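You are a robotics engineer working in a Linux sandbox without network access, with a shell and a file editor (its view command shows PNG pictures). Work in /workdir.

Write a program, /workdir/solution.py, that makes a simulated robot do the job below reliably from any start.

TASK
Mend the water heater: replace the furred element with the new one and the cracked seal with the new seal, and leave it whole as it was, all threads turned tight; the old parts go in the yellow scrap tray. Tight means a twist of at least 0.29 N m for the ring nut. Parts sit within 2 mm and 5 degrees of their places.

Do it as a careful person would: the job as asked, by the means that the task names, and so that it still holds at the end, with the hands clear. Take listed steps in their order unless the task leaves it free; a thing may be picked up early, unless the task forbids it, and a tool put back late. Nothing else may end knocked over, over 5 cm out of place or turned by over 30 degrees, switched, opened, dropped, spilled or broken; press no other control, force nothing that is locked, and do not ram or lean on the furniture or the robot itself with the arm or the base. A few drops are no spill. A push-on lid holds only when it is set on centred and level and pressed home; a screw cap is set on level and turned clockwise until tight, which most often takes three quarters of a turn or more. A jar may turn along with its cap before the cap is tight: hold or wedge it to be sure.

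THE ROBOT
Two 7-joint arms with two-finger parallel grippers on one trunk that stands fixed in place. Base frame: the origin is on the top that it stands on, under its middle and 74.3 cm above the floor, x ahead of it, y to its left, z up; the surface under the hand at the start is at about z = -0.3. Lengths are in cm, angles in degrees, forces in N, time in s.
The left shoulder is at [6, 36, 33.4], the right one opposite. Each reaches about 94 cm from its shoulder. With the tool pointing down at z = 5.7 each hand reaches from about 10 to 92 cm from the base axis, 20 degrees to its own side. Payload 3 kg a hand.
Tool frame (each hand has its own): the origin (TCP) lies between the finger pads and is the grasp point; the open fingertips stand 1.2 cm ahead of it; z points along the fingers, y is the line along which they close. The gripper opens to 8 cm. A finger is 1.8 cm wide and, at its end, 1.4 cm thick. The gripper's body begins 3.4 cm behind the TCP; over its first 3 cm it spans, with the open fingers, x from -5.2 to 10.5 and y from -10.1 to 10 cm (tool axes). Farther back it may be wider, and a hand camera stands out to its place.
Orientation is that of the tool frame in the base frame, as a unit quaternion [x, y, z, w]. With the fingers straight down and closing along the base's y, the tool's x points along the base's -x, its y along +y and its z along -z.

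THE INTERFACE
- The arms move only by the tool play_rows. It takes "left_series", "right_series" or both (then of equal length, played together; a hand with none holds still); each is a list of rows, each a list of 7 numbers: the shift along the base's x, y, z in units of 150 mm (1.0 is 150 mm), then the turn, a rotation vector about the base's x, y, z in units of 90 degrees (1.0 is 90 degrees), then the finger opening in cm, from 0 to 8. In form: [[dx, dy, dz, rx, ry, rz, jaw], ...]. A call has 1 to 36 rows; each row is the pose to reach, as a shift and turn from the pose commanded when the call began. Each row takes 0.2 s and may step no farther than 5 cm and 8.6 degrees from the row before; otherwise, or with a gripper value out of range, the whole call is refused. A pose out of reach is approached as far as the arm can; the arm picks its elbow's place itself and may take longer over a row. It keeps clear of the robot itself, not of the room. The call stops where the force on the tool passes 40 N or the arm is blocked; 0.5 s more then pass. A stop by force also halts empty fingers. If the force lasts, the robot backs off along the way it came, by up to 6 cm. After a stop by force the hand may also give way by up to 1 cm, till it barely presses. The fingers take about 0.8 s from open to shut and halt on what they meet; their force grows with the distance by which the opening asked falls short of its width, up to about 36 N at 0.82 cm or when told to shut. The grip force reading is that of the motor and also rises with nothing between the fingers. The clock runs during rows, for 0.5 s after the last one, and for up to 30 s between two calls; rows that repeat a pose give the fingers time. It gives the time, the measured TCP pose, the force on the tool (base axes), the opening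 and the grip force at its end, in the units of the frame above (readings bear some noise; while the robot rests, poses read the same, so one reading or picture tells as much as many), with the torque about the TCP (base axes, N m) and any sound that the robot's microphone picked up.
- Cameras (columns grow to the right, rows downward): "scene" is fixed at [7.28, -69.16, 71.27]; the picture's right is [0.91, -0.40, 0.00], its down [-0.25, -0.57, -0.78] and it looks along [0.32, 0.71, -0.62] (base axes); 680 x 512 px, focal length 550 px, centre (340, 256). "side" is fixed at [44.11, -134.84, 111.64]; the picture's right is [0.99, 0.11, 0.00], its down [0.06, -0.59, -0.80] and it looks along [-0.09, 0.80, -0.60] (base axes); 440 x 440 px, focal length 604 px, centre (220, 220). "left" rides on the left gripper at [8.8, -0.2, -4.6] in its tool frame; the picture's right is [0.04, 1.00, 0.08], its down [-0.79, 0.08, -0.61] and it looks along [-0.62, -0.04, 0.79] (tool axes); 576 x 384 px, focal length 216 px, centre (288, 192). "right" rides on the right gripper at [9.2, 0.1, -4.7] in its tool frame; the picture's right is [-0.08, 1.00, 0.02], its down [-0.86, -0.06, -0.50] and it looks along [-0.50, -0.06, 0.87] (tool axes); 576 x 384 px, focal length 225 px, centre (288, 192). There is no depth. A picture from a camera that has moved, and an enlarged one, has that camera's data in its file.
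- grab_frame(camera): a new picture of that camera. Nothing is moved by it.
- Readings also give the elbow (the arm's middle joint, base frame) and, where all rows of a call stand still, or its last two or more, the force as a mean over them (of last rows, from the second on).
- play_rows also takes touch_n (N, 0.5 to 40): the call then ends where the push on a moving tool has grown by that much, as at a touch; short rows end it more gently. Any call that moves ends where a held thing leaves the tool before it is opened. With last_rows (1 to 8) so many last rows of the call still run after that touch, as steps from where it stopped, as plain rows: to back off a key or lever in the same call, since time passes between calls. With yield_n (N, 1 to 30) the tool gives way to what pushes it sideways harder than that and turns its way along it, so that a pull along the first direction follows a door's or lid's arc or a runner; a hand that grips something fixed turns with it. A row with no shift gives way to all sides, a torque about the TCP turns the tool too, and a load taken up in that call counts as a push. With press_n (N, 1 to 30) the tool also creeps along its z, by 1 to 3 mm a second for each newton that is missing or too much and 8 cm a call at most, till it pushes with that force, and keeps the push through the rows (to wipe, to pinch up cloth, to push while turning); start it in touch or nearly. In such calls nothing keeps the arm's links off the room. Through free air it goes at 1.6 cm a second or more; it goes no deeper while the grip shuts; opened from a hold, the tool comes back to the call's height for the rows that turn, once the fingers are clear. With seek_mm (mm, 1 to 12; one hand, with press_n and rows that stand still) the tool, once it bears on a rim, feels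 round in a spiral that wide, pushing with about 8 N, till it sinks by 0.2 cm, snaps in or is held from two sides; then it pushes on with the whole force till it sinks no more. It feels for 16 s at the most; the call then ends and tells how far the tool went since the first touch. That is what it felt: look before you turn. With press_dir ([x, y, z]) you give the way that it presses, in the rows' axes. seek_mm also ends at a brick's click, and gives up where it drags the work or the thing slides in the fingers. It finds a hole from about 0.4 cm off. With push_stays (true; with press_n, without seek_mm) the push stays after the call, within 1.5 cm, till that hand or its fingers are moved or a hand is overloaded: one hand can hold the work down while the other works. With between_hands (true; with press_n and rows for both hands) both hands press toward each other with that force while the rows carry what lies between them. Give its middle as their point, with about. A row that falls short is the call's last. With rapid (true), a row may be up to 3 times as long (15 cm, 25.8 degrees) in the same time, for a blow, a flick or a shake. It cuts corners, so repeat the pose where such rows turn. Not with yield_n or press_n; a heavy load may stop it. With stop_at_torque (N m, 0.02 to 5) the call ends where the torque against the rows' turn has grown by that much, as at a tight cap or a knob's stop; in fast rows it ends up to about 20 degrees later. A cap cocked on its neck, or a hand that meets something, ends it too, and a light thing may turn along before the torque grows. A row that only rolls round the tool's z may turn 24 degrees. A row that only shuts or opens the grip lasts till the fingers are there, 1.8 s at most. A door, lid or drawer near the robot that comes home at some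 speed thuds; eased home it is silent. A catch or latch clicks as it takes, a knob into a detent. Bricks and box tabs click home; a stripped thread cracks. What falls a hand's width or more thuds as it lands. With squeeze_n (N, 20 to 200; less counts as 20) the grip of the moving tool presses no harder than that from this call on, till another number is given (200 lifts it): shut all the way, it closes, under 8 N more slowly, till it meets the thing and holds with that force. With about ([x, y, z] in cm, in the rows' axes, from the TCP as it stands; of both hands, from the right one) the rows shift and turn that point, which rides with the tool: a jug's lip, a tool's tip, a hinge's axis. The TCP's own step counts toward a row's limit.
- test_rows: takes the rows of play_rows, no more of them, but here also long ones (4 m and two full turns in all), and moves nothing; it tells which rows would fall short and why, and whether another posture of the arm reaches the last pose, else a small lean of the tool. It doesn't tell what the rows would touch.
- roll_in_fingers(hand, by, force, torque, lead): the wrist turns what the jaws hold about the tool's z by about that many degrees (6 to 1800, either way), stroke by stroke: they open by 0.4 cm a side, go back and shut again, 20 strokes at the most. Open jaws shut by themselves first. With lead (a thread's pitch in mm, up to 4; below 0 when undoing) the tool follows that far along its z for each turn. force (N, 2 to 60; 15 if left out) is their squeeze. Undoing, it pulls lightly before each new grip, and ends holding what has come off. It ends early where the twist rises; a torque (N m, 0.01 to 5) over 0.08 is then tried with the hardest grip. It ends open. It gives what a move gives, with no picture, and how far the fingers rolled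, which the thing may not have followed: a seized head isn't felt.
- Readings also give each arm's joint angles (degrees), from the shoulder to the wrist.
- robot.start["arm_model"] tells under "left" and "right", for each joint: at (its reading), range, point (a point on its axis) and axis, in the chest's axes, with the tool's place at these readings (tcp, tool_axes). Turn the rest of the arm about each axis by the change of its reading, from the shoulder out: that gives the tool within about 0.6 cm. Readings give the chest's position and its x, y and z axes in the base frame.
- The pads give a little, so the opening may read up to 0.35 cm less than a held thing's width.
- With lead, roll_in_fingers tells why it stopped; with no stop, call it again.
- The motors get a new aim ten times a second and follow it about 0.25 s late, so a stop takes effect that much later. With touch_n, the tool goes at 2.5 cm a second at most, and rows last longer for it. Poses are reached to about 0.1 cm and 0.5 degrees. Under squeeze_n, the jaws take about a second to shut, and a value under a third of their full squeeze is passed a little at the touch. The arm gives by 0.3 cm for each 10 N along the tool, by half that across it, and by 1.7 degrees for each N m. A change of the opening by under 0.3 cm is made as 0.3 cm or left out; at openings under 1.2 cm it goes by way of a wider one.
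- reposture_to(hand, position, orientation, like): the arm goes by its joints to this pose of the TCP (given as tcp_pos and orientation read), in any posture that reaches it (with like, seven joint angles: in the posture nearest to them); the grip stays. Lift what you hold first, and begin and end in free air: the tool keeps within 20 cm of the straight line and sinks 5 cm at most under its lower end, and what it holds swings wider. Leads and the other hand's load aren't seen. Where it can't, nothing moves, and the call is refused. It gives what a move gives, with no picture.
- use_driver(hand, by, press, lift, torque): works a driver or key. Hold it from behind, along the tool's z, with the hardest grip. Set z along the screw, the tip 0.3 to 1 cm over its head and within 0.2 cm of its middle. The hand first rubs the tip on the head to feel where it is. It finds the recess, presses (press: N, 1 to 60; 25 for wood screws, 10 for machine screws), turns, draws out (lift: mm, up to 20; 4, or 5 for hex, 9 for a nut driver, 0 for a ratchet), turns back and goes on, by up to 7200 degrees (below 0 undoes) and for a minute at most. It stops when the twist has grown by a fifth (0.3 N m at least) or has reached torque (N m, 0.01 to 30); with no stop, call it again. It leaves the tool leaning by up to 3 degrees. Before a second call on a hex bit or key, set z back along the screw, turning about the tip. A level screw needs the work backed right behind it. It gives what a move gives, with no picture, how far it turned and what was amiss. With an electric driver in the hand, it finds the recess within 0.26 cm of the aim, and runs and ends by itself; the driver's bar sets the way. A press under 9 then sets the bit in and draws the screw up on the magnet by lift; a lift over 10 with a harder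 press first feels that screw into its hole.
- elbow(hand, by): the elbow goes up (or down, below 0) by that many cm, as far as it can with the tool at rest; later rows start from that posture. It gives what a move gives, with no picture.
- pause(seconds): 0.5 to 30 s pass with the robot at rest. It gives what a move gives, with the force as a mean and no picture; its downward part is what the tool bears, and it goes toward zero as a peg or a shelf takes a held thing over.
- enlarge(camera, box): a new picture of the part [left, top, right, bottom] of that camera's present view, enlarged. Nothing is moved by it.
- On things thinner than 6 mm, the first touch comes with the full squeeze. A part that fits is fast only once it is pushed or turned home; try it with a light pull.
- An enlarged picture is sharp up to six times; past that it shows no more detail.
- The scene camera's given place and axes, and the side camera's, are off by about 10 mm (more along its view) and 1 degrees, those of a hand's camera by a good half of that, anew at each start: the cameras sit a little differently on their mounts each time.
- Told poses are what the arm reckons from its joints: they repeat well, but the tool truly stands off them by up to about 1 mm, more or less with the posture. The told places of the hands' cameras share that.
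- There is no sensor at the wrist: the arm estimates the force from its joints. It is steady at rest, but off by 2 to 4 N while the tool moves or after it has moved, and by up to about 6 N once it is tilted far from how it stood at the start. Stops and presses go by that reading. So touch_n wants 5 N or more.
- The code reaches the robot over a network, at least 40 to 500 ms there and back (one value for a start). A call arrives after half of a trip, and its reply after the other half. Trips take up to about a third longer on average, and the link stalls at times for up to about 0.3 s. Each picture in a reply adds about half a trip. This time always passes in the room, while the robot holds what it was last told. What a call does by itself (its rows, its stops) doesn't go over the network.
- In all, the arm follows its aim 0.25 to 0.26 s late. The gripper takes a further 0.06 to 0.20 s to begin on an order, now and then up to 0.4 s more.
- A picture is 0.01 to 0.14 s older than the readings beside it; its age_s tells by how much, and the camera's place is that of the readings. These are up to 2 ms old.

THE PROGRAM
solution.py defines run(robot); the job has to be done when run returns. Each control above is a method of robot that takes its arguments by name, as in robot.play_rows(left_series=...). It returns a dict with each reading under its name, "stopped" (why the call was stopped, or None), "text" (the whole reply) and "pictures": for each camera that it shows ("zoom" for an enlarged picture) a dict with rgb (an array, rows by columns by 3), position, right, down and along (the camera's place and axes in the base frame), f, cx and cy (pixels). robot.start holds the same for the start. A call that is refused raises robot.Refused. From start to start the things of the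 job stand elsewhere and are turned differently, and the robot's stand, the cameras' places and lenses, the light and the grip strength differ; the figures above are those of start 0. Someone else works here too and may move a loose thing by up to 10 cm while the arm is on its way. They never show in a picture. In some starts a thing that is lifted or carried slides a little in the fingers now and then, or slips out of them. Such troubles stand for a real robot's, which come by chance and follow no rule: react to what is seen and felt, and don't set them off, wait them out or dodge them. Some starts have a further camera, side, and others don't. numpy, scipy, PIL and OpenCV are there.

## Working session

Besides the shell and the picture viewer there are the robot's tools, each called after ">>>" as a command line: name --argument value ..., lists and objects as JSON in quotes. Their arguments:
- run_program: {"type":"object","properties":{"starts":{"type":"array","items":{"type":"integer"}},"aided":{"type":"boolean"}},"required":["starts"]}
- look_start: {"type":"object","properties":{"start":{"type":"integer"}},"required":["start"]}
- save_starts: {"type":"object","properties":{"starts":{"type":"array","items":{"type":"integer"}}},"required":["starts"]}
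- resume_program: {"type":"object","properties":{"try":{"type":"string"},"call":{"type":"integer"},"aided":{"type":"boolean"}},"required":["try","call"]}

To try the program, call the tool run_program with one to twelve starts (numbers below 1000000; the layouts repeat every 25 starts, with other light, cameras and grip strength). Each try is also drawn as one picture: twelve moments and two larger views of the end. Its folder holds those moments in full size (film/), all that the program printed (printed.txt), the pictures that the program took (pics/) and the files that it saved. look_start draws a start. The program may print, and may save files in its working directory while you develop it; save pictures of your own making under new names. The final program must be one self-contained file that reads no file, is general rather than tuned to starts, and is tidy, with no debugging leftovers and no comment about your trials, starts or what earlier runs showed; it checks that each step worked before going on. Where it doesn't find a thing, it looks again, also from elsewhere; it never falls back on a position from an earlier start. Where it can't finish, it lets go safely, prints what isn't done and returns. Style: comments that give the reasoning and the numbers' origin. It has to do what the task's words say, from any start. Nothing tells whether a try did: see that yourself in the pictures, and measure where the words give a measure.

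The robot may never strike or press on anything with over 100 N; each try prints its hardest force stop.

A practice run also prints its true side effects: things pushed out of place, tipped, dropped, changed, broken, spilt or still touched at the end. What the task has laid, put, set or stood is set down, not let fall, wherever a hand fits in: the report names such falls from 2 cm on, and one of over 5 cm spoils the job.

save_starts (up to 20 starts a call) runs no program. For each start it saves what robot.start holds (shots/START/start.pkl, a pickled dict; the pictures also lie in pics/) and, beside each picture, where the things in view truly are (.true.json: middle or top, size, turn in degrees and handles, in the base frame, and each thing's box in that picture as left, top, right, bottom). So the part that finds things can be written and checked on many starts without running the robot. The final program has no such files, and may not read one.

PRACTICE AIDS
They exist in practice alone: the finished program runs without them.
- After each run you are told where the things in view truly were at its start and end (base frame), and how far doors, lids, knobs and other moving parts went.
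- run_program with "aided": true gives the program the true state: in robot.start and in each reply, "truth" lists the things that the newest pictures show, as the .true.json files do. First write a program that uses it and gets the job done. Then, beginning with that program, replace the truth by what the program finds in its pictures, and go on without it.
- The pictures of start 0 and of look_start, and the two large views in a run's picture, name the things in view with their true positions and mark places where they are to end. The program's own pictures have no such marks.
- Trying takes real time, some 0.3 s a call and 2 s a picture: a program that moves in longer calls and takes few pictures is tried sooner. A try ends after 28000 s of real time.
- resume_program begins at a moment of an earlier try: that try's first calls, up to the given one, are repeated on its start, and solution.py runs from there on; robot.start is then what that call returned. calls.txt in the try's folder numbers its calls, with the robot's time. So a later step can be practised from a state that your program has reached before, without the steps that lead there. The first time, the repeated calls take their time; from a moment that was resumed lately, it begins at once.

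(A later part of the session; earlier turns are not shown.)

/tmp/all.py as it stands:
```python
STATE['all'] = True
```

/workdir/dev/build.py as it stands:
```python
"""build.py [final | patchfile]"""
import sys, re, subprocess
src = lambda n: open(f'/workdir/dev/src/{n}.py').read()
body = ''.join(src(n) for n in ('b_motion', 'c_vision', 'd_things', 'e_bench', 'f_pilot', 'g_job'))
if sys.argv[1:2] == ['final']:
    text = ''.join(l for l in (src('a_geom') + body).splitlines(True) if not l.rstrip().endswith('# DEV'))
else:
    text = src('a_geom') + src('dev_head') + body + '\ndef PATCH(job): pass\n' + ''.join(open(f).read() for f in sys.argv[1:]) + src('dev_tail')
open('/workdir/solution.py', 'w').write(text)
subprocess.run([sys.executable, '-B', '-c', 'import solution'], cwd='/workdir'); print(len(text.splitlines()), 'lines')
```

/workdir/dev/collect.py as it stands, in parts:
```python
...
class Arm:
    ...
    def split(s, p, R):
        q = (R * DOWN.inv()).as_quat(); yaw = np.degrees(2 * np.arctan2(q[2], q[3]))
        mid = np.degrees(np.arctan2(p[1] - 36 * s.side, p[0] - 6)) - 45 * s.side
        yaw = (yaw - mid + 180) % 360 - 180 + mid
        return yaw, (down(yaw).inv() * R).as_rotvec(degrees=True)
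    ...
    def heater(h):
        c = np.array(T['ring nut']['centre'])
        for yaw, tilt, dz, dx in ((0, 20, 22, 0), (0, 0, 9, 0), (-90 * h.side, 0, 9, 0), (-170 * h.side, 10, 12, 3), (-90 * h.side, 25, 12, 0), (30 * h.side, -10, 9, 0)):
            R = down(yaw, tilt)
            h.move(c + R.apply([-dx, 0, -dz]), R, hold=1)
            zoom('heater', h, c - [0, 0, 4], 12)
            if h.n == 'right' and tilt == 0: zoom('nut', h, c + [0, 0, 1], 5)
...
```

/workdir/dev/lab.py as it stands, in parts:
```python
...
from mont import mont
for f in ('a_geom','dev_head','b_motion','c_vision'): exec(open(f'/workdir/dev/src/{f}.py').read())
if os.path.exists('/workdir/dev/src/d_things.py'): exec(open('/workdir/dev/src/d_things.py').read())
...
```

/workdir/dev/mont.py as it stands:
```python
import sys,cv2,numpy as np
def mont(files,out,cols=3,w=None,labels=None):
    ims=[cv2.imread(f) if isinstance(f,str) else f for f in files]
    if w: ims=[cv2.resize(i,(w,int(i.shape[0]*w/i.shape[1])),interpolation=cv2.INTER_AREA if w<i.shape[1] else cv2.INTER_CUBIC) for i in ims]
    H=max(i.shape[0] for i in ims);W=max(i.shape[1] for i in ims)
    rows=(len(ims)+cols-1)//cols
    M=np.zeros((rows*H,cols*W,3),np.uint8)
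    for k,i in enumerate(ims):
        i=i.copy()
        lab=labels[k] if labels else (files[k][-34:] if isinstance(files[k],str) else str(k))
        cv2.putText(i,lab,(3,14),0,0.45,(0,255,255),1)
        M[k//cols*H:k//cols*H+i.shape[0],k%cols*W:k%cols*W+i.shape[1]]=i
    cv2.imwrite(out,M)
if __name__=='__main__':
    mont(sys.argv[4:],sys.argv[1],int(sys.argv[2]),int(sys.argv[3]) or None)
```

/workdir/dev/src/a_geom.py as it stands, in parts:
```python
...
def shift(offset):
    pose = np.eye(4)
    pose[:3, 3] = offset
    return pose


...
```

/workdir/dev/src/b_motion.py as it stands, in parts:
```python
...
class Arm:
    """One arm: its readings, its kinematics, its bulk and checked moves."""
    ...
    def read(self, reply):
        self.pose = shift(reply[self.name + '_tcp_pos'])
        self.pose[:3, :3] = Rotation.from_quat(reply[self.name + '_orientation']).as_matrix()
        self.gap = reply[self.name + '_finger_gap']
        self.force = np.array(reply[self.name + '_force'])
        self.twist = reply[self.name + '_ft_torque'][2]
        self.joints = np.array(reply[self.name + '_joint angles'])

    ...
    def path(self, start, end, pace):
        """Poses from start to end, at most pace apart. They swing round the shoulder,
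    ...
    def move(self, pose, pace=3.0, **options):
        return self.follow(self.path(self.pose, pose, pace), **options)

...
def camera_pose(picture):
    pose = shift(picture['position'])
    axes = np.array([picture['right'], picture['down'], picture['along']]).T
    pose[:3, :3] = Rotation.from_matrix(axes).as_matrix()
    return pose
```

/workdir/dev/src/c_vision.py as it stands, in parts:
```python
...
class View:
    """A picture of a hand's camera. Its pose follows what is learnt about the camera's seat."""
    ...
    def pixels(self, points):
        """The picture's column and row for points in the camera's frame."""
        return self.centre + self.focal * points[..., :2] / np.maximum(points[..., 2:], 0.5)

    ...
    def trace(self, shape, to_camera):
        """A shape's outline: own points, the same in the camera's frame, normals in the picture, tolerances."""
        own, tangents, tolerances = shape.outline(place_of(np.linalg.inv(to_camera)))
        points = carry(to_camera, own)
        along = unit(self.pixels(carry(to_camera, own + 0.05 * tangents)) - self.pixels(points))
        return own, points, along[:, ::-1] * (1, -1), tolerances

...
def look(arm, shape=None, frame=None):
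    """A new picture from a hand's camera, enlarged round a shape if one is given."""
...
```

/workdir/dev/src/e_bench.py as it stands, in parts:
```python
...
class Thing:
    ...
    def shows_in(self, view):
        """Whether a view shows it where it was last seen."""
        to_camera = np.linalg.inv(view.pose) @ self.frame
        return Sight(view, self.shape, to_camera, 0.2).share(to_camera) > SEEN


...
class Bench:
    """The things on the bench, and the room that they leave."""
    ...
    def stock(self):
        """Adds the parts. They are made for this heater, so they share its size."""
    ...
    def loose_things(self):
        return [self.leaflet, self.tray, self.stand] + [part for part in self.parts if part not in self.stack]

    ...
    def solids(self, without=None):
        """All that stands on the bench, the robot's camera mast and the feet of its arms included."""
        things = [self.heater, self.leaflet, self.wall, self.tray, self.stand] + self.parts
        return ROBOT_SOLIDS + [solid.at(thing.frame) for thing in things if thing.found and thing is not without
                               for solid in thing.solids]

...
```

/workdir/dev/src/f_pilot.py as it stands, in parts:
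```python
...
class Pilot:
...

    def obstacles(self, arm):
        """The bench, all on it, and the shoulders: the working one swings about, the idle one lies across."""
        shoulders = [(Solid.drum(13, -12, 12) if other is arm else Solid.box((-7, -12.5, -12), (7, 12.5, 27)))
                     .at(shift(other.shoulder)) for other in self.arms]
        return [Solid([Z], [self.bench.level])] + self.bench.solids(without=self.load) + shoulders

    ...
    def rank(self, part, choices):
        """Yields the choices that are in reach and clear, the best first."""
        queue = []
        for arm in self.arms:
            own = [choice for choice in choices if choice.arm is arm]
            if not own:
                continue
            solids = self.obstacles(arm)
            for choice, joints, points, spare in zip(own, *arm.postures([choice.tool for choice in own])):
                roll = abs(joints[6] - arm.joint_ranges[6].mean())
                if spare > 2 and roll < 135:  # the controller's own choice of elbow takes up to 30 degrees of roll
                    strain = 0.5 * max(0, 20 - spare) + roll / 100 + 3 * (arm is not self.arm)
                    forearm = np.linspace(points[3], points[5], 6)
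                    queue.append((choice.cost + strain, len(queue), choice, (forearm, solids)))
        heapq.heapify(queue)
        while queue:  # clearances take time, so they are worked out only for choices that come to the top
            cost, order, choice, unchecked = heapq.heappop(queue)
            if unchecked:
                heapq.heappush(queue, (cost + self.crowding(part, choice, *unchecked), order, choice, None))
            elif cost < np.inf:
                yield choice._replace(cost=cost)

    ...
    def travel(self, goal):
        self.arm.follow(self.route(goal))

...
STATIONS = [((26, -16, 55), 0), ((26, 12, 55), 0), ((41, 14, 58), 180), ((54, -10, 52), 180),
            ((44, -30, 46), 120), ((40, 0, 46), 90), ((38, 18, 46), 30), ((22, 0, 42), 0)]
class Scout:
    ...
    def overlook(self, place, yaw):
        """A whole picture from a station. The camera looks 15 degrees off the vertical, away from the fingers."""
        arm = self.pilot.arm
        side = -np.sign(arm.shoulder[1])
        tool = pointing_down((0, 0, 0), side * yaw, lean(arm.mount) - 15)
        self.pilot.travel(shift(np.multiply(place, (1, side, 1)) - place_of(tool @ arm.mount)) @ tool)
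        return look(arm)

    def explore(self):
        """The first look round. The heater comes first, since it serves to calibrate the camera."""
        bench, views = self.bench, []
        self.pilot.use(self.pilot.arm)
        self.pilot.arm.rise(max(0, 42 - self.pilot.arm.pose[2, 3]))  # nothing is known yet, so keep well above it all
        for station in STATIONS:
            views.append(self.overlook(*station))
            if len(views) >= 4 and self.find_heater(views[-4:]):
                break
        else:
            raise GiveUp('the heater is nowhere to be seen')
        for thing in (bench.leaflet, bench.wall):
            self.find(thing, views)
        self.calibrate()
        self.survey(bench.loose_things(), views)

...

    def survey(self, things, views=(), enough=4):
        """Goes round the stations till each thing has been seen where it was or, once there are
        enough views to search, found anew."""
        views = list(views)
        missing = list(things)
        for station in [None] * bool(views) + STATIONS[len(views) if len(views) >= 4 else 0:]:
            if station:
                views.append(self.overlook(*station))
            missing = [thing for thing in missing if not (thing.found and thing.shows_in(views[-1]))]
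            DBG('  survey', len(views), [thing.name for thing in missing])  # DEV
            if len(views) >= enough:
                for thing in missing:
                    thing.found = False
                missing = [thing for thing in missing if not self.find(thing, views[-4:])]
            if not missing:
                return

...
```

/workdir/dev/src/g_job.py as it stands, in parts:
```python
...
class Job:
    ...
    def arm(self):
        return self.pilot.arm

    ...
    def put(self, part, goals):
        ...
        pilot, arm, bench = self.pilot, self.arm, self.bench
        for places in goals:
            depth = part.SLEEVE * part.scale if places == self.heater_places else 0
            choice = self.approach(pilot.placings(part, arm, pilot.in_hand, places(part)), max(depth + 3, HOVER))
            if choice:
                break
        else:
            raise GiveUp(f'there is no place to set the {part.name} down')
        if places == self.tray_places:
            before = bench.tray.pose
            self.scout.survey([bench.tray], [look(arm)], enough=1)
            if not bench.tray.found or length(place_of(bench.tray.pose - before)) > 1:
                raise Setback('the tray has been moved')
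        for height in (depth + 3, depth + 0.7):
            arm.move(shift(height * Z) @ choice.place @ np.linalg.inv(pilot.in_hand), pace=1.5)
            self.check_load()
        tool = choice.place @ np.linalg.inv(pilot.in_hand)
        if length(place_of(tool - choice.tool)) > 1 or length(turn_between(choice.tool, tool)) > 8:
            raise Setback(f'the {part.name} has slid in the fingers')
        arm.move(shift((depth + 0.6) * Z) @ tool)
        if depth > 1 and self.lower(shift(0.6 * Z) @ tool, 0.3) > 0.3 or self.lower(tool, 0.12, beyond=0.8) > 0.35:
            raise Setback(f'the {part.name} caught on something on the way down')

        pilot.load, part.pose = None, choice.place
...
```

```bash
cd /workdir && grep -v "^\[[0-9 ]*\]       [rl] " runs/028_start0/log.txt | cut -c1-220 | tail -80; ls runs/028_start0
```

```text
[0 1] == find the heater and the parts
[22 8]   heater [0.69 0.5  0.44 0.52 0.44 0.48 0.48 0.45 0.37 0.45]
[22 8]   saw#3 heater  [33.51  2.96  0.13] lean 0.0 yaw -0.9 s 1.023 [0.86 0.81 0.44 0.64] ERR [-0.59  0.36  0.59] tilt 0 dyaw 0.1
[22 10]   find leaflet 12 [(0.94, [48.0, 28.0, 0.0]), (0.89, [48.0, 28.0, 0.0]), (0.8, [50.0, 37.0, 0.0])]
[22 10]   saw#3 leaflet  [47.89 28.32  0.13] lean 0.0 yaw 6.5 s 0.987 [0.81 0.98 1.   0.85] ERR [  0.41   0.02 -13.07] tilt 0 dyaw 0.5
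[22 10]   find wall 20 [(1.0, [73.0, -31.0, 0.0]), (0.96, [73.0, -20.0, 0.0]), (0.95, [73.0, -24.0, 0.0])]
[22 10]   saw#3 wall  [ 72.78 -31.     0.13] lean 0.0 yaw -0.9 s 1.000 [1. 1. 0. 1.] 
[38 10]   saw#5 heater  [34.22  2.66 -0.1 ] lean 0.0 yaw -1.2 s 1.022 [0.93 0.92] ERR [0.12 0.06 0.37] tilt 0 dyaw -0.2
[44 11]   saw#6 heater  [34.19  2.63 -0.03] lean 0.0 yaw -1.4 s 1.016 [0.94 0.94 0.92] ERR [0.09 0.03 0.36] tilt 0 dyaw -0.4
[48 11]   saw#7 heater  [34.15  2.57 -0.25] lean 0.0 yaw -1.4 s 1.013 [0.92 0.94 0.93 0.92] ERR [ 0.05 -0.03  0.1 ] tilt 0 dyaw -0.4
[52 11]   saw#8 heater  [34.14  2.59 -0.3 ] lean 0.0 yaw -1.1 s 1.015 [0.92 0.92 0.91 0.92 0.88] ERR [ 0.04 -0.01  0.07] tilt 0 dyaw -0.1
[56 12]   saw#9 heater  [34.13  2.59 -0.34] lean 0.0 yaw -0.8 s 1.014 [0.91 0.91 0.9  0.92 0.89 0.93] ERR [ 0.03 -0.01  0.02] tilt 0 dyaw 0.2
[59 12]   saw#10 heater  [34.13  2.58 -0.35] lean 0.0 yaw -0.8 s 1.013 [0.92 0.91 0.9  0.92 0.89 0.92 0.92] ERR [ 0.03 -0.02  0.  ] tilt 0 dyaw 0.2
[59 12]   saw#10 furred element pins [34.13  2.58  4.01] lean 0.0 yaw -1.0 s 1.013 [0.95 0.98 0.97 0.98 0.97 0.95 0.93] ERR [ 0.03 -0.02 -0.33] tilt 0 dyaw 0.0
[59 12]   survey 4 ['scrap tray', 'element stand', 'new seal', 'new element']
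[59 13]   find scrap tray 12 [(1.0, [29.0, 22.0, -0.0]), (0.95, [29.0, 21.0, -0.0]), (0.87, [30.0, 21.0, -0.0])]
[59 13]   saw#10 scrap tray  [29.12 21.97 -0.35] lean 0.0 yaw 10.6 s 0.978 [1.   1.   1.   0.97] ERR [ 0.22 -0.13 -1.45] tilt 0 dyaw 0.6
[59 14]   find element stand 12 [(0.98, [44.0, -22.0, -0.0]), (0.56, [33.0, -0.0, -0.0]), (0.53, [24.0, -17.0, -0.0])]
[59 14]   saw#10 element stand  [ 44.11 -21.85  -0.35] lean 0.0 yaw 0.0 s 1.005 [0.98 0.99 0.99 0.98] ERR [ 0.01 -0.15 -4.55] tilt 0 dyaw -86.0
[59 15]   find new seal 12 [(0.81, [21.0, -28.0, -0.0]), (0.53, [25.0, 16.0, 0.0]), (0.52, [68.0, -59.0, -0.0])]
[59 15]     zoom 0.29
[59 22]   find new seal 12 [(0.83, [21.0, -28.0, 0.0]), (0.8, [21.0, -28.0, 0.0]), (0.78, [21.0, -27.0, 0.0])]
[59 22]     zoom 0.23
[59 22]     zoom 0.25
[59 29]   find new seal 12 [(0.83, [70.0, -39.0, 2.0]), (0.79, [71.0, -37.0, 2.0]), (0.76, [22.0, -27.0, 1.0])]
[59 29]     zoom 0.16
[59 29]     zoom 0.2
[59 30]   find new element 12 [(0.93, [24.0, -17.0, -0.0]), (0.52, [48.0, 14.0, -1.0]), (0.51, [22.0, 14.0, 0.0])]
[59 30]     zoom 0.94
[59 30]   saw#16 new element  [ 24.27 -16.87  -0.37] lean 0.4 yaw 0.0 s 1.013 [0.89 0.94 0.9  0.89 0.94] ERR [-0.03 -0.13 -0.31] tilt 0 dyaw -43.0
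[85 30]   survey 5 ['new seal']
[85 31]   find new seal 12 [(0.83, [21.0, -28.0, -0.0]), (0.63, [35.0, 31.0, 0.0]), (0.55, [24.0, 16.0, 0.0])]
[85 32]     zoom 0.86
[85 32]   saw#18 new seal  [ 21.26 -27.73  -0.41] lean 0.9 yaw 0.0 s 1.013 [0.83 0.83 0.83 0.85 0.86] ERR [-0.04 -0.04 -0.06] tilt 0 dyaw 64.0
[85 32] == take the ring nut off
[91 32]   survey 1 ['leaflet']
[94 32]   survey 2 []
[103 33]   go right [34.1  2.6 13.1] [164.0, array([0., 0., 0.])] cost 0.7 (0, 0)
[105 33]   saw#21 ring nut  [34.12  2.58  9.94] lean 0.3 yaw -0.8 s 1.013 [0.81] ERR [ 0.02 -0.02 -0.07] tilt 0 dyaw 0.2
[107 34]   saw#22 ring nut  [34.11  2.58  9.91] lean 0.4 yaw -0.8 s 1.013 [0.79 0.72] ERR [-0.   -0.01 -0.11] tilt 0 dyaw 0.2
[216 34]   saw#23 ring nut  [34.21  2.6  19.98] lean 0.4 yaw -0.8 s 1.013 [1.] ERR [-0.   -0.1  -0.04] tilt 0 dyaw -59.8
[216 34]    in hand [ 0.02  0.06 -0.11] [-0.2  0.3 -0. ]
[222 34]   go right [55.1 -3.5  2.7] [70.0, array([ 0., -0.,  0.])] cost 2.3 None
[224 34]   saw#24 ring nut  [55.13 -3.46  2.6 ] lean 0.1 yaw -140.5 s 1.013 [0.91] ERR [ 0.03  0.04 -0.02] tilt 0 dyaw -60.5
[224 34]    in hand [ 0.04 -0.04 -0.  ] [ 0.1 -0.  -0. ]
[225 34]   saw#25 ring nut  [55.16 -3.36  0.41] lean 0.3 yaw -139.8 s 1.013 [0.88] ERR [0.06 0.04 0.  ] tilt 0 dyaw -59.8
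[225 34]    in hand [-0.02 -0.02 -0.01] [ 0.2 -0.1 -0. ]
[229 34]    lower True 0.03
[232 34]   saw#26 ring nut  [55.17 -3.46 -0.38] lean 0.6 yaw -140.0 s 1.013 [0.94] ERR [ 0.07  0.06 -0.1 ] tilt 0 dyaw -60.0
[232 34] == put the furred element in the tray
[237 34]   survey 1 []
[244 37]   go right [34.1  2.6 14.4] [104.0, array([ 0., -0.,  0.])] cost 0.1 (0, 0)
[246 37]   saw#28 furred element  [34.19  2.57  4.02] lean 0.3 yaw -1.0 s 1.013 [0.89] ERR [ 0.06 -0.03 -0.32] tilt 0 dyaw 0.0
[248 37]   saw#29 furred element  [34.19  2.53  3.99] lean 0.5 yaw -1.0 s 1.013 [0.86 0.86] ERR [ 0.06 -0.03 -0.35] tilt 0 dyaw 0.0
[248 37]   saw#29 furred element pins [34.19  2.53  3.99] lean 0.5 yaw -1.0 s 1.013 [0.98 0.97] ERR [ 0.06 -0.03 -0.35] tilt 0 dyaw 0.0
[251 37]    lower False 0.06
[257 37]   saw#30 furred element  [34.14  2.63 14.01] lean 0.2 yaw -1.0 s 1.013 [0.9] ERR [ 0.03  0.04 -0.33] tilt 0 dyaw 0.0
[257 37]    in hand [-0.03  0.03 -0.07] [-0.1 -0.3  0. ]
[263 39]   go right [24.2 21.  10.5] [116.0, array([0., 0., 0.])] cost 1.0 None
[263 39]   survey 1 []
[265 39]   saw#32 furred element  [24.08 21.07  3.  ] lean 0.1 yaw 10.5 s 1.013 [0.89] ERR [-0.    0.06 -0.34] tilt 0 dyaw -0.5
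[265 39]    in hand [-0.08 -0.01  0.05] [-0.1 -0.1  0. ]
[267 39]   saw#33 furred element  [24.19 21.03  0.81] lean 0.2 yaw 10.5 s 1.013 [0.9] ERR [ 0.01  0.01 -0.23] tilt 0 dyaw -0.5
[267 39]    in hand [-0.01 -0.   -0.05] [ 0.1 -0.2  0. ]
[271 39]    lower True -0.02
[274 40]   saw#34 furred element  [24.06 21.01  0.  ] lean 0.2 yaw 10.6 s 1.013 [0.96] ERR [ 0.04  0.02 -0.24] tilt 0 dyaw -0.4
[274 40] == put the cracked seal in the tray
[279 40]   survey 1 []
Stopped: no hand can get at the cracked seal. Not done: put the cracked seal in the tray; fit the new seal; fit the new element; screw the ring nut on tight.
[296 55] end
calls.txt
data.pkl
film
film.png
log.txt
pics
printed.txt
solution.py
```

```bash
cd /workdir && python3 - <<'E'
import re
def sub(f,a,b):
    p=f'dev/src/{f}.py'; s=open(p).read(); assert s.count(a)==1,(f,a,s.count(a)); open(p,'w').write(s.replace(a,b))
sub('f_pilot','''    def obstacles(self, arm):
''','''    def obstacles(self, arm, without):
''')
sub('f_pilot','self.bench.solids(without=self.load) + shoulders','self.bench.solids(without) + shoulders')
sub('f_pilot','''            solids = self.obstacles(arm)
            for choice''','''            solids = self.obstacles(arm, part if isinstance(part, Seal) else self.load)  # a finger goes inside a seal
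            for choice''')
sub('f_pilot','''        solids = self.obstacles(arm)
        points''','''        solids = self.obstacles(arm, self.load)
        points''')
sub('f_pilot','self.survey(bench.loose_things(), views)','self.survey(bench.loose_things(), views[1:4])')
sub('f_pilot','''    def survey(self, things, views=(), enough=4):
        """Goes round the stations till each thing has been seen where it was or, once there are
        enough views to search, found anew."""
        views = list(views)
        missing = list(things)
        for station in [None] * bool(views) + STATIONS[len(views) if len(views) >= 4 else 0:]:
            if station:
                views.append(self.overlook(*station))
''','''    def survey(self, things, views=()):
        """Goes round the stations till each thing has been seen where it was or, once there are
        four views to search, found anew."""
        views, missing = list(views), list(things)
        for station in STATIONS:
            views.append(self.overlook(*station))
''')
sub('f_pilot','if len(views) >= enough:','if len(views) >= 4:')
sub('g_job','''        if places == self.tray_places:
            before = bench.tray.pose
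            self.scout.survey([bench.tray], [look(arm)], enough=1)
''','''        if places == self.tray_places and not bench.tray.shows_in(look(arm)):
            before = bench.tray.pose
            self.scout.survey([bench.tray])
''')
sub('g_job','''            arm.move(shift(height * Z) @ choice.place @ np.linalg.inv(pilot.in_hand), pace=1.5)
''','''            pilot.travel(shift(height * Z) @ choice.place @ np.linalg.inv(pilot.in_hand))
''')
E
cat > dev/ed.py <<'E'
def sub(f,a,b):
    p=f'/workdir/dev/src/{f}.py'; s=open(p).read(); assert s.count(a)==1,(f,a,s.count(a)); open(p,'w').write(s.replace(a,b))
E
python3 dev/build.py /tmp/all.py; cat dev/lab.py
```

```text
1508 lines
import sys, pickle, glob, time, json, os
sys.path.insert(0,'/workdir/dev')
from mont import mont
for f in ('a_geom','dev_head','b_motion','c_vision'): exec(open(f'/workdir/dev/src/{f}.py').read())
if os.path.exists('/workdir/dev/src/d_things.py'): exec(open('/workdir/dev/src/d_things.py').read())
np.set_printoptions(precision=2, suppress=True, linewidth=200)
def fake_arm(name, mount):
    a=Arm.__new__(Arm); a.name=name; a.mount=mount; a.camera_error=np.eye(4); a.gap=8; return a
def old_runs(): return sorted(glob.glob('/workdir/runs/02[12]_start*/data.pkl')) + sorted(glob.glob('/workdir/runs/020_start*/data.pkl'))
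def load_views(f):
    d=pickle.load(open(f,'rb')); arms={}; out=[]
    for x in (d['D'] if isinstance(d,dict) else d):
        if 'tool' not in x:
            x['tool']=shift(x['p']); x['tool'][:3,:3]=Rotation.from_quat(x['q']).as_matrix(); x['gap']=8; x['T']=d['T']
        if x['hand'] not in arms: arms[x['hand']]=fake_arm(x['hand'], np.linalg.inv(x['tool'])@camera_pose(x['pic']))
        x['arm']=arms[x['hand']]; out.append(x)
    return out, arms
def view_of(x):
    x['arm'].gap=x['gap']; v=View(x['arm'],x['pic']); v.rgb=x['pic']['rgb']; return v
def true_heater(T):
    table=T['new seal']['foot_top_z'][0]
    if 'element stand' in T and 'foot_top_z' in T['element stand']: table=T['element stand']['foot_top_z'][0]
    elif 'leaflet' in T and 'foot_top_z' in T['leaflet']: table=T['leaflet']['foot_top_z'][0]
    s=(T['furred element']['foot_top_z'][1]-table)/16.35; t=T['ring nut']
    return shift(t['centre'][:2]+[table])@turn((T['furred element']['yaw']+90)*Z), s
def draw(v, items, zoom=1, mask=False):
    im=cv2.resize(v.rgb[:,:,::-1],None,fx=zoom,fy=zoom,interpolation=cv2.INTER_CUBIC)
    if mask: cv2.drawContours(im,[c*zoom for c in cv2.findContours(v.free,cv2.RETR_LIST,cv2.CHAIN_APPROX_SIMPLE)[0]],-1,(255,0,255),1)
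    for k,(shape,pose) in enumerate(items):
        own,pts,n,tol=v.trace(shape,np.linalg.inv(v.pose)@pose)
        for p in v.pixels(pts): cv2.circle(im,tuple(np.int32(np.clip(((p+.5)*zoom-.5)*16,-9e4,9e4))),18,[(0,255,0),(255,128,0),(0,0,255),(255,0,255),(255,255,0),(0,255,255)][k%6],-1,cv2.LINE_AA,4)
    return im
def edge_stats(acc, shape, v, M, reach=.15):
    own,pts,n,tol=v.trace(shape,M); _,tan,_=shape.outline(place_of(np.linalg.inv(M)))
    ok=v.at(v.free,v.pixels(pts))>0
    if ok.sum()<3: return
    own,pts,n,tan=own[ok],pts[ok],n[ok],tan[ok]; g=pts[:,2]/v.focal
    off,st=v.nearest_edges(v.pixels(pts),n,np.maximum(reach/g,3))
    for o,t,nn,gg,of,ss,p in zip(own,tan,n,g,off,st,v.pixels(pts)):
        c=np.zeros(3)
        if o[2]>11.1 and abs(abs(o[1])-.62)<.25 and abs(o[0])<.25: c[1]=PINS[1].offset[1]*np.sign(o[1])
        r=length((o-c)[:2])
        if r>4.3:
            ax=int(np.argmax(np.abs(t))); oth=[k for k in range(3) if k!=ax]
            key=('line','xyz'[ax])+tuple(round(float(abs(o[k]) if k==1 else o[k]),2) for k in oth); ds=[np.eye(3)[k]*(np.sign(o[k]) if k==1 else 1) for k in oth]
        elif abs(t[2])>.5: key=('side',round(float(r),2)); ds=[unit((o-c)*(1,1,0)),Z*0]
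        else: key=('rim',round(float(r),2),round(float(o[2]),2)); ds=[unit((o-c)*(1,1,0)),Z]
        d=[(v.pixels(carry(M,o+.01*e))-p)@nn*gg/.01 for e in ds]
        acc.setdefault(key,[]).append((*d,of*gg,ss))
def report(acc):
    for key in sorted(acc):
        A=np.array(acc[key]); x=np.zeros(2)
        if len(A)<30: continue
        for sc in (.1,.05,.03,.03,.03):
            r=A[:,2]-A[:,:2]@x; w=A[:,3]/(1+(r/sc)**2); x=np.linalg.solve(A[:,:2].T*w@A[:,:2]+np.eye(2)*w.sum()*.003,A[:,:2].T*w@A[:,2])
        print('  ',key,len(A),'d',np.round(x,3).tolist(),'mad %.3f'%np.median(np.abs(r)),'str %.2f'%np.median(A[:,3]))
```

>>> run_program --starts '[0,104]' --aided true

```text
start 0: the program ran to its end; ended at 412 s after 189 calls; force stops 0; side effects: none; picture: runs/029_start0/film.png
truly, at the start (base frame, cm): new seal middle [21.3, -27.7, 0.1], turned -154.0 degrees; new element middle [24.3, -16.7, 5.7], turned 133.0 degrees; ring nut middle [34.1, 2.6, 11.6], turned -91.0 degrees; furred element middle [34.1, 2.6, 10.1], turned -91.0 degrees; yellow scrap tray top [28.9, 22.1, 0.1], turned -80.0 degrees; leaflet middle [57.1, 29.4, 13.2], turned -84.0 degrees; element stand middle [44.1, -21.7, 4.2], turned -4.0 degrees
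truly, at the end (base frame, cm): new seal middle [21.3, -27.7, 0.1], turned -154.0 degrees; new element middle [24.3, -16.7, 5.7], turned 133.0 degrees; ring nut middle [55.1, -3.4, 1.3], turned 10.0 degrees; furred element middle [24.2, 21.0, 6.0], turned -79.0 degrees; cracked seal middle [33.8, 25.0, 0.5], turned 0.0 degrees; yellow scrap tray top [28.9, 22.1, 0.1], turned -80.0 degrees; leaflet middle [57.1, 29.4, 13.2], turned -84.0 degrees
Trying again to fit the new seal: the new seal is not where it was.
Stopped: no hand can get at the new seal. Not done: fit the new seal; fit the new element; screw the ring nut on tight.
[412 70] end

start 104: the program ran to its end; ended at 849 s after 412 calls; force stops 0; side effects: none; picture: runs/029_start104/film.png
truly, at the start (base frame, cm): new seal middle [20.8, 4.9, 0.2], turned -166.0 degrees; new element middle [32.0, -28.8, 6.0], turned -151.0 degrees; ring nut middle [33.2, 2.8, 12.2], turned -95.0 degrees; furred element middle [33.2, 2.8, 10.6], turned -95.0 degrees; yellow scrap tray top [35.7, 22.7, 0.1], turned -96.0 degrees; leaflet middle [63.7, 34.0, 14.1], turned -95.0 degrees; yellow scrap tray middle [35.7, 22.7, 1.2], turned -96.0 degrees
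truly, at the end (base frame, cm): new seal middle [33.2, 2.8, 12.3], turned 168.0 degrees; new element middle [33.2, 2.9, 10.6], turned -94.0 degrees; ring nut middle [33.2, 2.8, 12.1], turned -99.0 degrees; furred element middle [41.0, 24.2, 6.4], turned -96.0 degrees; cracked seal middle [31.5, 23.1, 0.6], turned -36.0 degrees; yellow scrap tray top [35.7, 22.7, 0.1], turned -96.0 degrees; element stand middle [34.6, -12.2, 4.4], turned -111.0 degrees; yellow scrap tray middle [35.7, 22.7, 1.2], turned -96.0 degrees
Trying again to screw the ring nut on tight: the ring nut does not sit right.
The heater is mended, and the old parts are in the tray.
[848 49] end
```

```bash
cd /workdir && grep -v "^\[[0-9 ]*\]       [rl] " runs/029_start0/log.txt | cut -c1-200 | sed -n '/cracked seal in the tray/,$p'; echo ------; grep -v "^\[[0-9 ]*\]       [rl] " runs/029_start104/log.txt | cut -c1-200 | sed -n '/fit the new seal/,$p'
```

```text
[257 32] == put the cracked seal in the tray
[262 32]   survey 1 []
[270 36]   go right [32.   2.  12.9] [104.0, array([-0., -0., -0.])] cost 2.0 (2, 0)
[273 36]   saw#30 cracked seal  [34.13  2.51 11.29] lean 1.3 yaw -0.9 s 1.008 [0.85] ERR [ 0.04 -0.08  0.14] tilt 0 dyaw 0.1
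[275 36]   saw#31 cracked seal  [34.13  2.55 11.21] lean 0.6 yaw -0.9 s 1.008 [0.82 0.92] ERR [ 0.04 -0.04  0.07] tilt 0 dyaw 0.1
[278 36]    lower False -0.0
[281 36]   saw#32 cracked seal  [34.07  2.53 13.4 ] lean 0.7 yaw -1.1 s 1.008 [0.94] ERR [ 0.07 -0.06 -0.04] tilt 0 dyaw 0.9
[281 36]    in hand [0.   0.04 0.06] [0.1 0.1 0. ]
[288 38]   go right [34.3 22.9  1.9] [196.0, array([-0.,  0., -0.])] cost 2.6 None
[289 38]   saw#34 cracked seal  [33.76 24.9   3.24] lean 0.5 yaw 90.6 s 1.008 [0.88] ERR [ 0.06  0.01 -0.01] tilt 1 dyaw 0.6
[289 38]    in hand [-0.03  0.   -0.01] [-0.1 -0.2 -0. ]
[290 38]   saw#35 cracked seal  [33.78 24.9   0.81] lean 0.3 yaw 90.4 s 1.008 [0.84] ERR [-0.03 -0.   -0.03] tilt 0 dyaw 0.4
[290 38]    in hand [-0.02  0.02  0.02] [-0.  0. -0.]
[294 38]    lower True -0.07
[298 38]   saw#36 cracked seal  [33.88 24.96  0.12] lean 0.4 yaw 90.4 s 1.008 [0.94] ERR [ 0.07 -0.04  0.07] tilt 0 dyaw 0.4
[298 38] == fit the new seal
[306 38]   survey 1 []
[329 45]   saw#39 heater  [34.14  2.6  -0.01] lean 0.0 yaw -0.1 s 1.000 [0.98 0.99] ERR [0.04 0.   0.19] tilt 0 dyaw 0.9
[336 45]   saw#40 heater  [34.17  2.57 -0.11] lean 0.0 yaw -0.2 s 1.009 [0.98 0.99 0.95] ERR [ 0.07 -0.03  0.2 ] tilt 0 dyaw 0.8
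[340 46]   saw#41 heater  [34.14  2.59 -0.23] lean 0.0 yaw -0.6 s 1.010 [0.96 0.99 0.95 0.94] ERR [ 0.04 -0.01  0.09] tilt 0 dyaw 0.4
[344 46]   saw#42 heater  [34.12  2.61 -0.3 ] lean 0.0 yaw -0.6 s 1.009 [0.97 0.97 0.95 0.91 0.96] ERR [0.02 0.01 0.01] tilt 0 dyaw 0.4
[347 46]   saw#43 heater  [34.12  2.61 -0.31] lean 0.0 yaw -0.6 s 1.010 [0.97 0.98 0.95 0.9  0.96 0.98] ERR [0.02 0.01 0.01] tilt 0 dyaw 0.4
[351 47]   saw#44 heater  [34.12  2.6  -0.33] lean 0.0 yaw -0.7 s 1.010 [0.98 0.98 0.93 0.91 0.96 0.98 0.96] ERR [ 0.02  0.   -0.01] tilt 0 dyaw 0.3
[351 47]    route room 1.7
[359 47]   go left [ 23.  -29.1   1.7] [-135.0, array([ -3., -10.,   0.])] cost 7.9 (2, 0)
[362 48]   not located new seal [0.46153846] [ 21.20270177 -27.83735726  -0.1650146 ]
Trying again to fit the new seal: the new seal is not where it was.
[369 48] == fit the new seal
[376 48]   survey 1 ['new seal']
[379 48]   survey 2 ['new seal']
[386 48]   survey 3 ['new seal']
[389 48]   survey 4 ['new seal']
[389 48]   find new seal 1.5 [(0.65, [34.0, 3.0, 10.0])]
[389 48]     zoom 0.75
[389 48]   saw#50 new seal  [34.13  2.55 10.17] lean 1.4 yaw -0.7 s 1.008 [0.57 0.67 0.76 0.62 0.75] ERR [12.84 30.26 10.53] tilt 0 dyaw 63.3
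Stopped: no hand can get at the new seal. Not done: fit the new seal; fit the new element; screw the ring nut on tight.
[412 70] end
------
[285 36] == fit the new seal
[292 36]   survey 1 ['furred element']
[295 36]   survey 2 []
[304 39]   go right [19.3  3.4  1.1] [135.0, array([1., 1., 0.])] cost 2.4 (2, 0)
[306 39]   saw#40 new seal  [20.87  4.99 -0.65] lean 4.6 yaw 0.0 s 1.067 [0.69] ERR [ 0.03  0.09 -0.37] tilt 0 dyaw 76.0
[308 39]   saw#41 new seal  [20.84  4.88 -0.32] lean 0.8 yaw 0.0 s 1.067 [0.94 0.94] ERR [ 0.04 -0.02 -0.04] tilt 0 dyaw 76.0
[310 39]    lower False 0.05
[314 39]   saw#42 new seal  [20.78  4.83  1.6 ] lean 0.7 yaw -0.0 s 1.067 [0.91] ERR [-0.03  0.04 -0.12] tilt 0 dyaw 78.0
[314 39]    in hand [0.01 0.09 0.06] [-0.1 -0.1  0. ]
[317 39]   go right [31.1  2.  13.5] [110.0, array([0., 0., 0.])] cost 0.1 None
[319 39]   saw#43 new seal  [33.22  2.89 15.04] lean 0.1 yaw -24.7 s 1.067 [0.96] ERR [ 0.02 -0.01 -0.08] tilt 1 dyaw 77.3
[319 39]    in hand [ 0.05 -0.01  0.  ] [ 0.1  0.1 -0. ]
[320 40]   saw#44 new seal  [33.24  2.77 12.66] lean 0.4 yaw -24.9 s 1.067 [0.96] ERR [ 0.04 -0.02 -0.06] tilt 0 dyaw 77.1
[320 40]    in hand [-0.02 -0.02 -0.02] [ 0.   0.1 -0. ]
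[323 40]    lower True 0.34
[326 40]    lower True 0.05
[330 40]   saw#45 new seal  [33.2   2.81 11.72] lean 0.4 yaw -24.7 s 1.067 [0.86] ERR [-0.    0.01 -0.1 ] tilt 0 dyaw 77.3
[330 40]   seat new seal [-0.02 -0.03  0.03] lean 0.4 twist -0.0
[330 40] == fit the new element
[334 40]   survey 1 ['furred element']
[337 40]   survey 2 []
[355 40]   saw#49 heater  [33.26  2.8  -0.21] lean 0.0 yaw -5.0 s 1.069 [0.95 0.94] ERR [0.06 0.   0.2 ] tilt 0 dyaw 0.0
[361 41]   saw#50 heater  [33.27  2.81 -0.18] lean 0.0 yaw -5.0 s 1.069 [0.94 0.94 0.94] ERR [0.07 0.01 0.23] tilt 0 dyaw 0.0
[365 41]   saw#51 heater  [33.28  2.83 -0.23] lean 0.0 yaw -4.7 s 1.068 [0.93 0.95 0.95 0.89] ERR [0.08 0.03 0.17] tilt 0 dyaw 0.3
[370 42]   saw#52 heater  [33.27  2.84 -0.25] lean 0.0 yaw -4.6 s 1.067 [0.93 0.94 0.94 0.88 0.97] ERR [0.07 0.04 0.14] tilt 0 dyaw 0.4
[373 43]   saw#53 heater  [33.27  2.85 -0.25] lean 0.0 yaw -4.6 s 1.065 [0.94 0.94 0.93 0.89 0.97 0.94] ERR [0.07 0.05 0.12] tilt 0 dyaw 0.4
[377 44]   saw#54 heater  [33.26  2.85 -0.26] lean 0.0 yaw -4.4 s 1.063 [0.94 0.94 0.93 0.89 0.96 0.94 0.96] ERR [0.06 0.05 0.08] tilt 0 dyaw 0.6
[384 44]   go left [ 32.  -28.8  10.6] [-120.0, array([ 0., -0.,  0.])] cost 3.1 (0, 0)
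[386 44]   saw#55 new element  [ 32.14 -28.76  -0.41] lean 0.2 yaw -0.0 s 1.067 [0.96] ERR [ 0.12  0.04 -0.35] tilt 0 dyaw 61.0
[388 44]   saw#56 new element  [ 32.14 -28.77  -0.44] lean 0.2 yaw -0.0 s 1.067 [0.95 0.96] ERR [ 0.12  0.02 -0.37] tilt 0 dyaw 61.0
[388 44]   saw#56 new element pins [ 32.14 -28.77  -0.44] lean 0.2 yaw -60.3 s 1.067 [1.   0.97] ERR [ 0.12  0.02 -0.37] tilt 0 dyaw 0.7
[390 44]    lower False 0.07
[394 44]   saw#57 new element  [ 32.17 -28.81   1.58] lean 0.4 yaw -60.3 s 1.067 [0.96] ERR [ 0.05  0.03 -0.36] tilt 0 dyaw 0.7
[394 44]    in hand [-0.06  0.08 -0.07] [-0.1 -0.4 -0. ]
[400 44]   go left [33.2  2.8 15.3] [-64.0, array([-0.,  0.,  0.])] cost 0.3 None
[401 44]   saw#58 new element  [33.23  2.82 15.7 ] lean 0.1 yaw -4.4 s 1.067 [0.96] ERR [ 0.04  0.01 -0.33] tilt 0 dyaw 0.6
[401 44]    in hand [-0.03 -0.03  0.02] [0.1 0.  0. ]
[402 44]   saw#59 new element  [33.26  2.92 13.46] lean 0.3 yaw -3.8 s 1.067 [0.96] ERR [ 0.07 -0.01 -0.38] tilt 0 dyaw 0.2
[402 44]    in hand [0.01 0.04 0.01] [-0.1  0.2  0. ]
[410 44]    lower False -0.05
[413 44]    lower True -0.05
[416 45]   saw#60 new element  [33.23  2.96  4.28] lean 0.5 yaw -4.2 s 1.067 [0.8] ERR [ 0.02  0.11 -0.26] tilt 0 dyaw -0.2
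[416 45]   saw#60 new element pins [33.23  2.96  4.28] lean 0.5 yaw -3.4 s 1.067 [1.] ERR [ 0.02  0.11 -0.26] tilt 0 dyaw 0.6
[416 45]   seat new element [-0.05  0.04 -0.06] lean 0.5 twist 0.8
[416 45] == screw the ring nut on tight
[420 45]   survey 1 []
[428 46]   go left [54.3 -0.2  3. ] [-140.0, array([-1., -0.,  0.])] cost 0.8 (0, 0)
[430 46]   saw#62 ring nut  [54.32 -0.22 -0.49] lean 0.6 yaw -140.0 s 1.067 [0.99] ERR [ 0.01 -0.03 -0.22] tilt 0 dyaw -61.0
[431 46]   saw#63 ring nut  [54.35 -0.21 -0.45] lean 0.7 yaw -140.0 s 1.067 [0.99 0.95] ERR [ 0.04 -0.02 -0.18] tilt 0 dyaw -61.0
[434 46]    lower False -0.11
[438 46]   saw#64 ring nut  [54.37 -0.18  1.69] lean 0.4 yaw -139.9 s 1.067 [1.] ERR [-0.04  0.01 -0.05] tilt 0 dyaw -60.9
[438 46]    in hand [-0.01 -0.   -0.05] [ 0.  -0.1  0. ]
[442 47]   go left [33.3  2.9 15.1] [-104.0, array([ 0.,  0., -0.])] cost 0.1 None
[443 47]   saw#65 ring nut  [33.32  2.89 21.23] lean 0.3 yaw -103.7 s 1.067 [0.98] ERR [ 0.02 -0.   -0.1 ] tilt 1 dyaw -60.7
[443 47]    in hand [-0.01  0.02  0.01] [-0.  -0.2  0. ]
[444 47]   saw#66 ring nut  [33.23  2.85 18.94] lean 0.2 yaw -104.4 s 1.067 [0.99] ERR [ 0.02 -0.05 -0.09] tilt 0 dyaw -61.4
[444 47]    in hand [ 0.01 -0.01 -0.02] [ 0.1 -0.   0. ]
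[451 47]    lower False 0.07
[454 47]    lower True -0.29
[582 47]   saw#67 ring nut  [33.24  2.83 10.41] lean 0.7 yaw -4.4 s 1.067 [0.8] ERR [ 0.05  0.02 -0.12] tilt 0 dyaw -2.4
[582 47]   seat ring nut [-0.01 -0.03 -0.23] lean 0.7 twist -0.0
Trying again to screw the ring nut on tight: the ring nut does not sit right.
[588 47] == screw the ring nut on tight
[592 47]   survey 1 []
[600 48]   go left [33.3  2.8 13.9] [-154.0, array([1., 0., 0.])] cost 0.8 (0, 0)
[602 48]   saw#69 ring nut  [33.21  2.83 10.41] lean 0.3 yaw -4.4 s 1.067 [0.83] ERR [ 0.    0.02 -0.12] tilt 0 dyaw -2.4
[603 48]   saw#70 ring nut  [33.22  2.82 10.39] lean 0.5 yaw -4.4 s 1.067 [0.81 0.8 ] ERR [ 0.    0.02 -0.14] tilt 0 dyaw -2.4
[707 48]   saw#71 ring nut  [33.4   2.97 20.78] lean 0.1 yaw -4.4 s 1.067 [0.89] ERR [ 0.1   0.07 -0.05] tilt 0 dyaw -62.4
[707 48]    in hand [-0.19  0.02 -0.01] [ 0.1 -0.1  0. ]
[711 49]   go left [33.3  3.  15.3] [-105.0, array([ 0.,  0., -0.])] cost 0.1 None
[712 49]   saw#72 ring nut  [33.27  2.85 21.17] lean 0.4 yaw -124.4 s 1.067 [0.99] ERR [ 0.07 -0.06 -0.06] tilt 0 dyaw -62.4
[712 49]    in hand [0.   0.03 0.02] [ 0.1  0.4 -0. ]
[713 49]   saw#73 ring nut  [33.31  2.93 18.91] lean 0.1 yaw -124.4 s 1.067 [1.] ERR [ 0.01 -0.07 -0.02] tilt 0 dyaw -62.4
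[713 49]    in hand [ 0.03 -0.03  0.01] [ 0.1 -0.  -0. ]
[720 49]    lower False 0.05
[723 49]    lower True -0.31
[846 49]   saw#74 ring nut  [33.2   2.85 10.45] lean 0.9 yaw -4.4 s 1.067 [0.76] ERR [0.02 0.05 0.02] tilt 0 dyaw 4.6
[846 49]   seat ring nut [-0.04 -0.   -0.19] lean 0.9 twist -0.0
The heater is mended, and the old parts are in the tray.
[848 49] end
```

View /workdir/runs/029_start104/film.png

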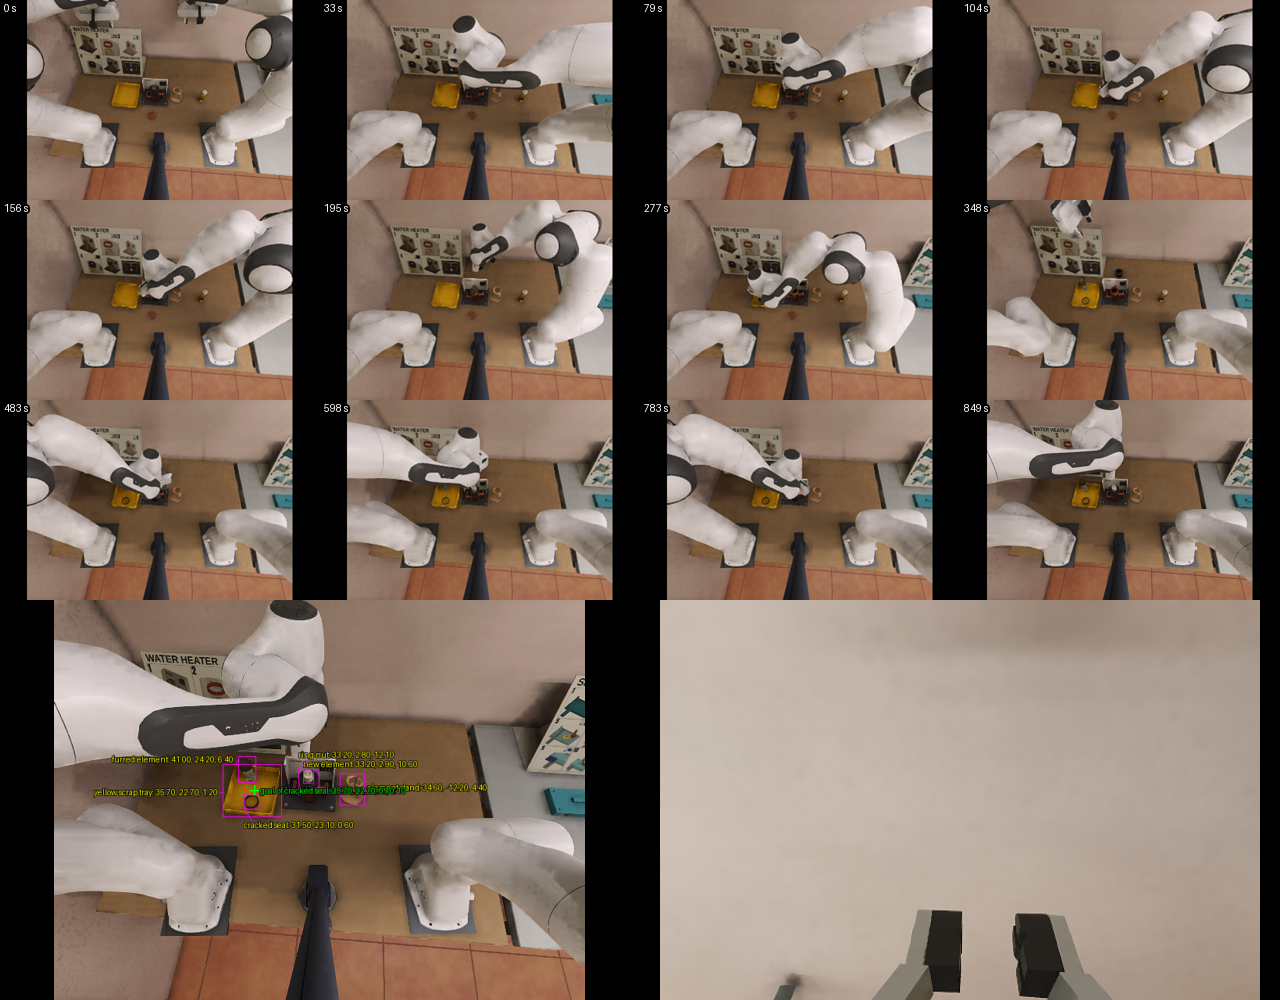

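```bash
cd /workdir && cat > dev/lab2.py <<'E'
import sys, pickle, glob, time, json, os
sys.path.insert(0,'/workdir/dev')
from mont import mont
for f in ('a_geom','dev_head','b_motion','c_vision','d_things','e_bench','f_pilot','g_job'): exec(open(f'/workdir/dev/src/{f}.py').read())
np.set_printoptions(precision=2, suppress=True, linewidth=200, legacy='1.25')
def load(run):
    D=pickle.load(open(glob.glob(f'/workdir/runs/{run}/data.pkl')[0],'rb')); return D
def view_of(x):
    a=Arm.__new__(Arm); a.name=x['hand']; a.mount=np.linalg.inv(x['tool'])@camera_pose(x['pic']); a.camera_error=x['E']; a.gap=x['gap']; a.pose=x['tool']
    pic=dict(x['pic']); pic['rgb']=cv2.imdecode(pic['jpg'],1)[:,:,::-1]
    v=View(a,pic); v.rgb=pic['rgb']; return v
def things(s=1):
    b=Bench(); b.heater.size=np.full(3,s); b.heater.pose=np.eye(4); b.stock()
    return {t.name:t for t in [b.heater,b.leaflet,b.wall,b.tray,b.stand]+b.parts}
def draw(v, items, zoom=1, mask=False):
    im=cv2.resize(v.rgb[:,:,::-1],None,fx=zoom,fy=zoom,interpolation=cv2.INTER_CUBIC)
    if mask: cv2.drawContours(im,[c*zoom for c in cv2.findContours(v.free,cv2.RETR_LIST,cv2.CHAIN_APPROX_SIMPLE)[0]],-1,(255,0,255),1)
    for k,(shape,pose) in enumerate(items):
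        own,pts,n,tol=v.trace(shape,np.linalg.inv(v.pose)@pose)
        for p in v.pixels(pts): cv2.circle(im,tuple(np.int32(np.clip(((p+.5)*zoom-.5)*16,-9e4,9e4))),18,[(0,255,0),(255,128,0),(0,0,255),(255,0,255),(255,255,0),(0,255,255)][k%6],-1,cv2.LINE_AA,4)
    return im
if __name__=='__main__':
    # lab2.py cols width run:idx ...
    T=things(); ims=[]; labs=[]
    for a in sys.argv[3:]:
        run,idx=a.split(':'); D=load(run)
        for i in idx.split(','):
            x=D[int(i)]; ims.append(draw(view_of(x),[(T[n].shape,f) for n,f in x['fits']],mask=True)); labs.append(f'{run}#{i} {x["tag"]}')
    mont(ims,'/tmp/m.png',int(sys.argv[1]),int(sys.argv[2]) or None,labs)
E
rm -f /tmp/m.png; python3 dev/lab2.py 2 0 029_start0:45,50 029_start104:40,41
```

```text
(no output)
```

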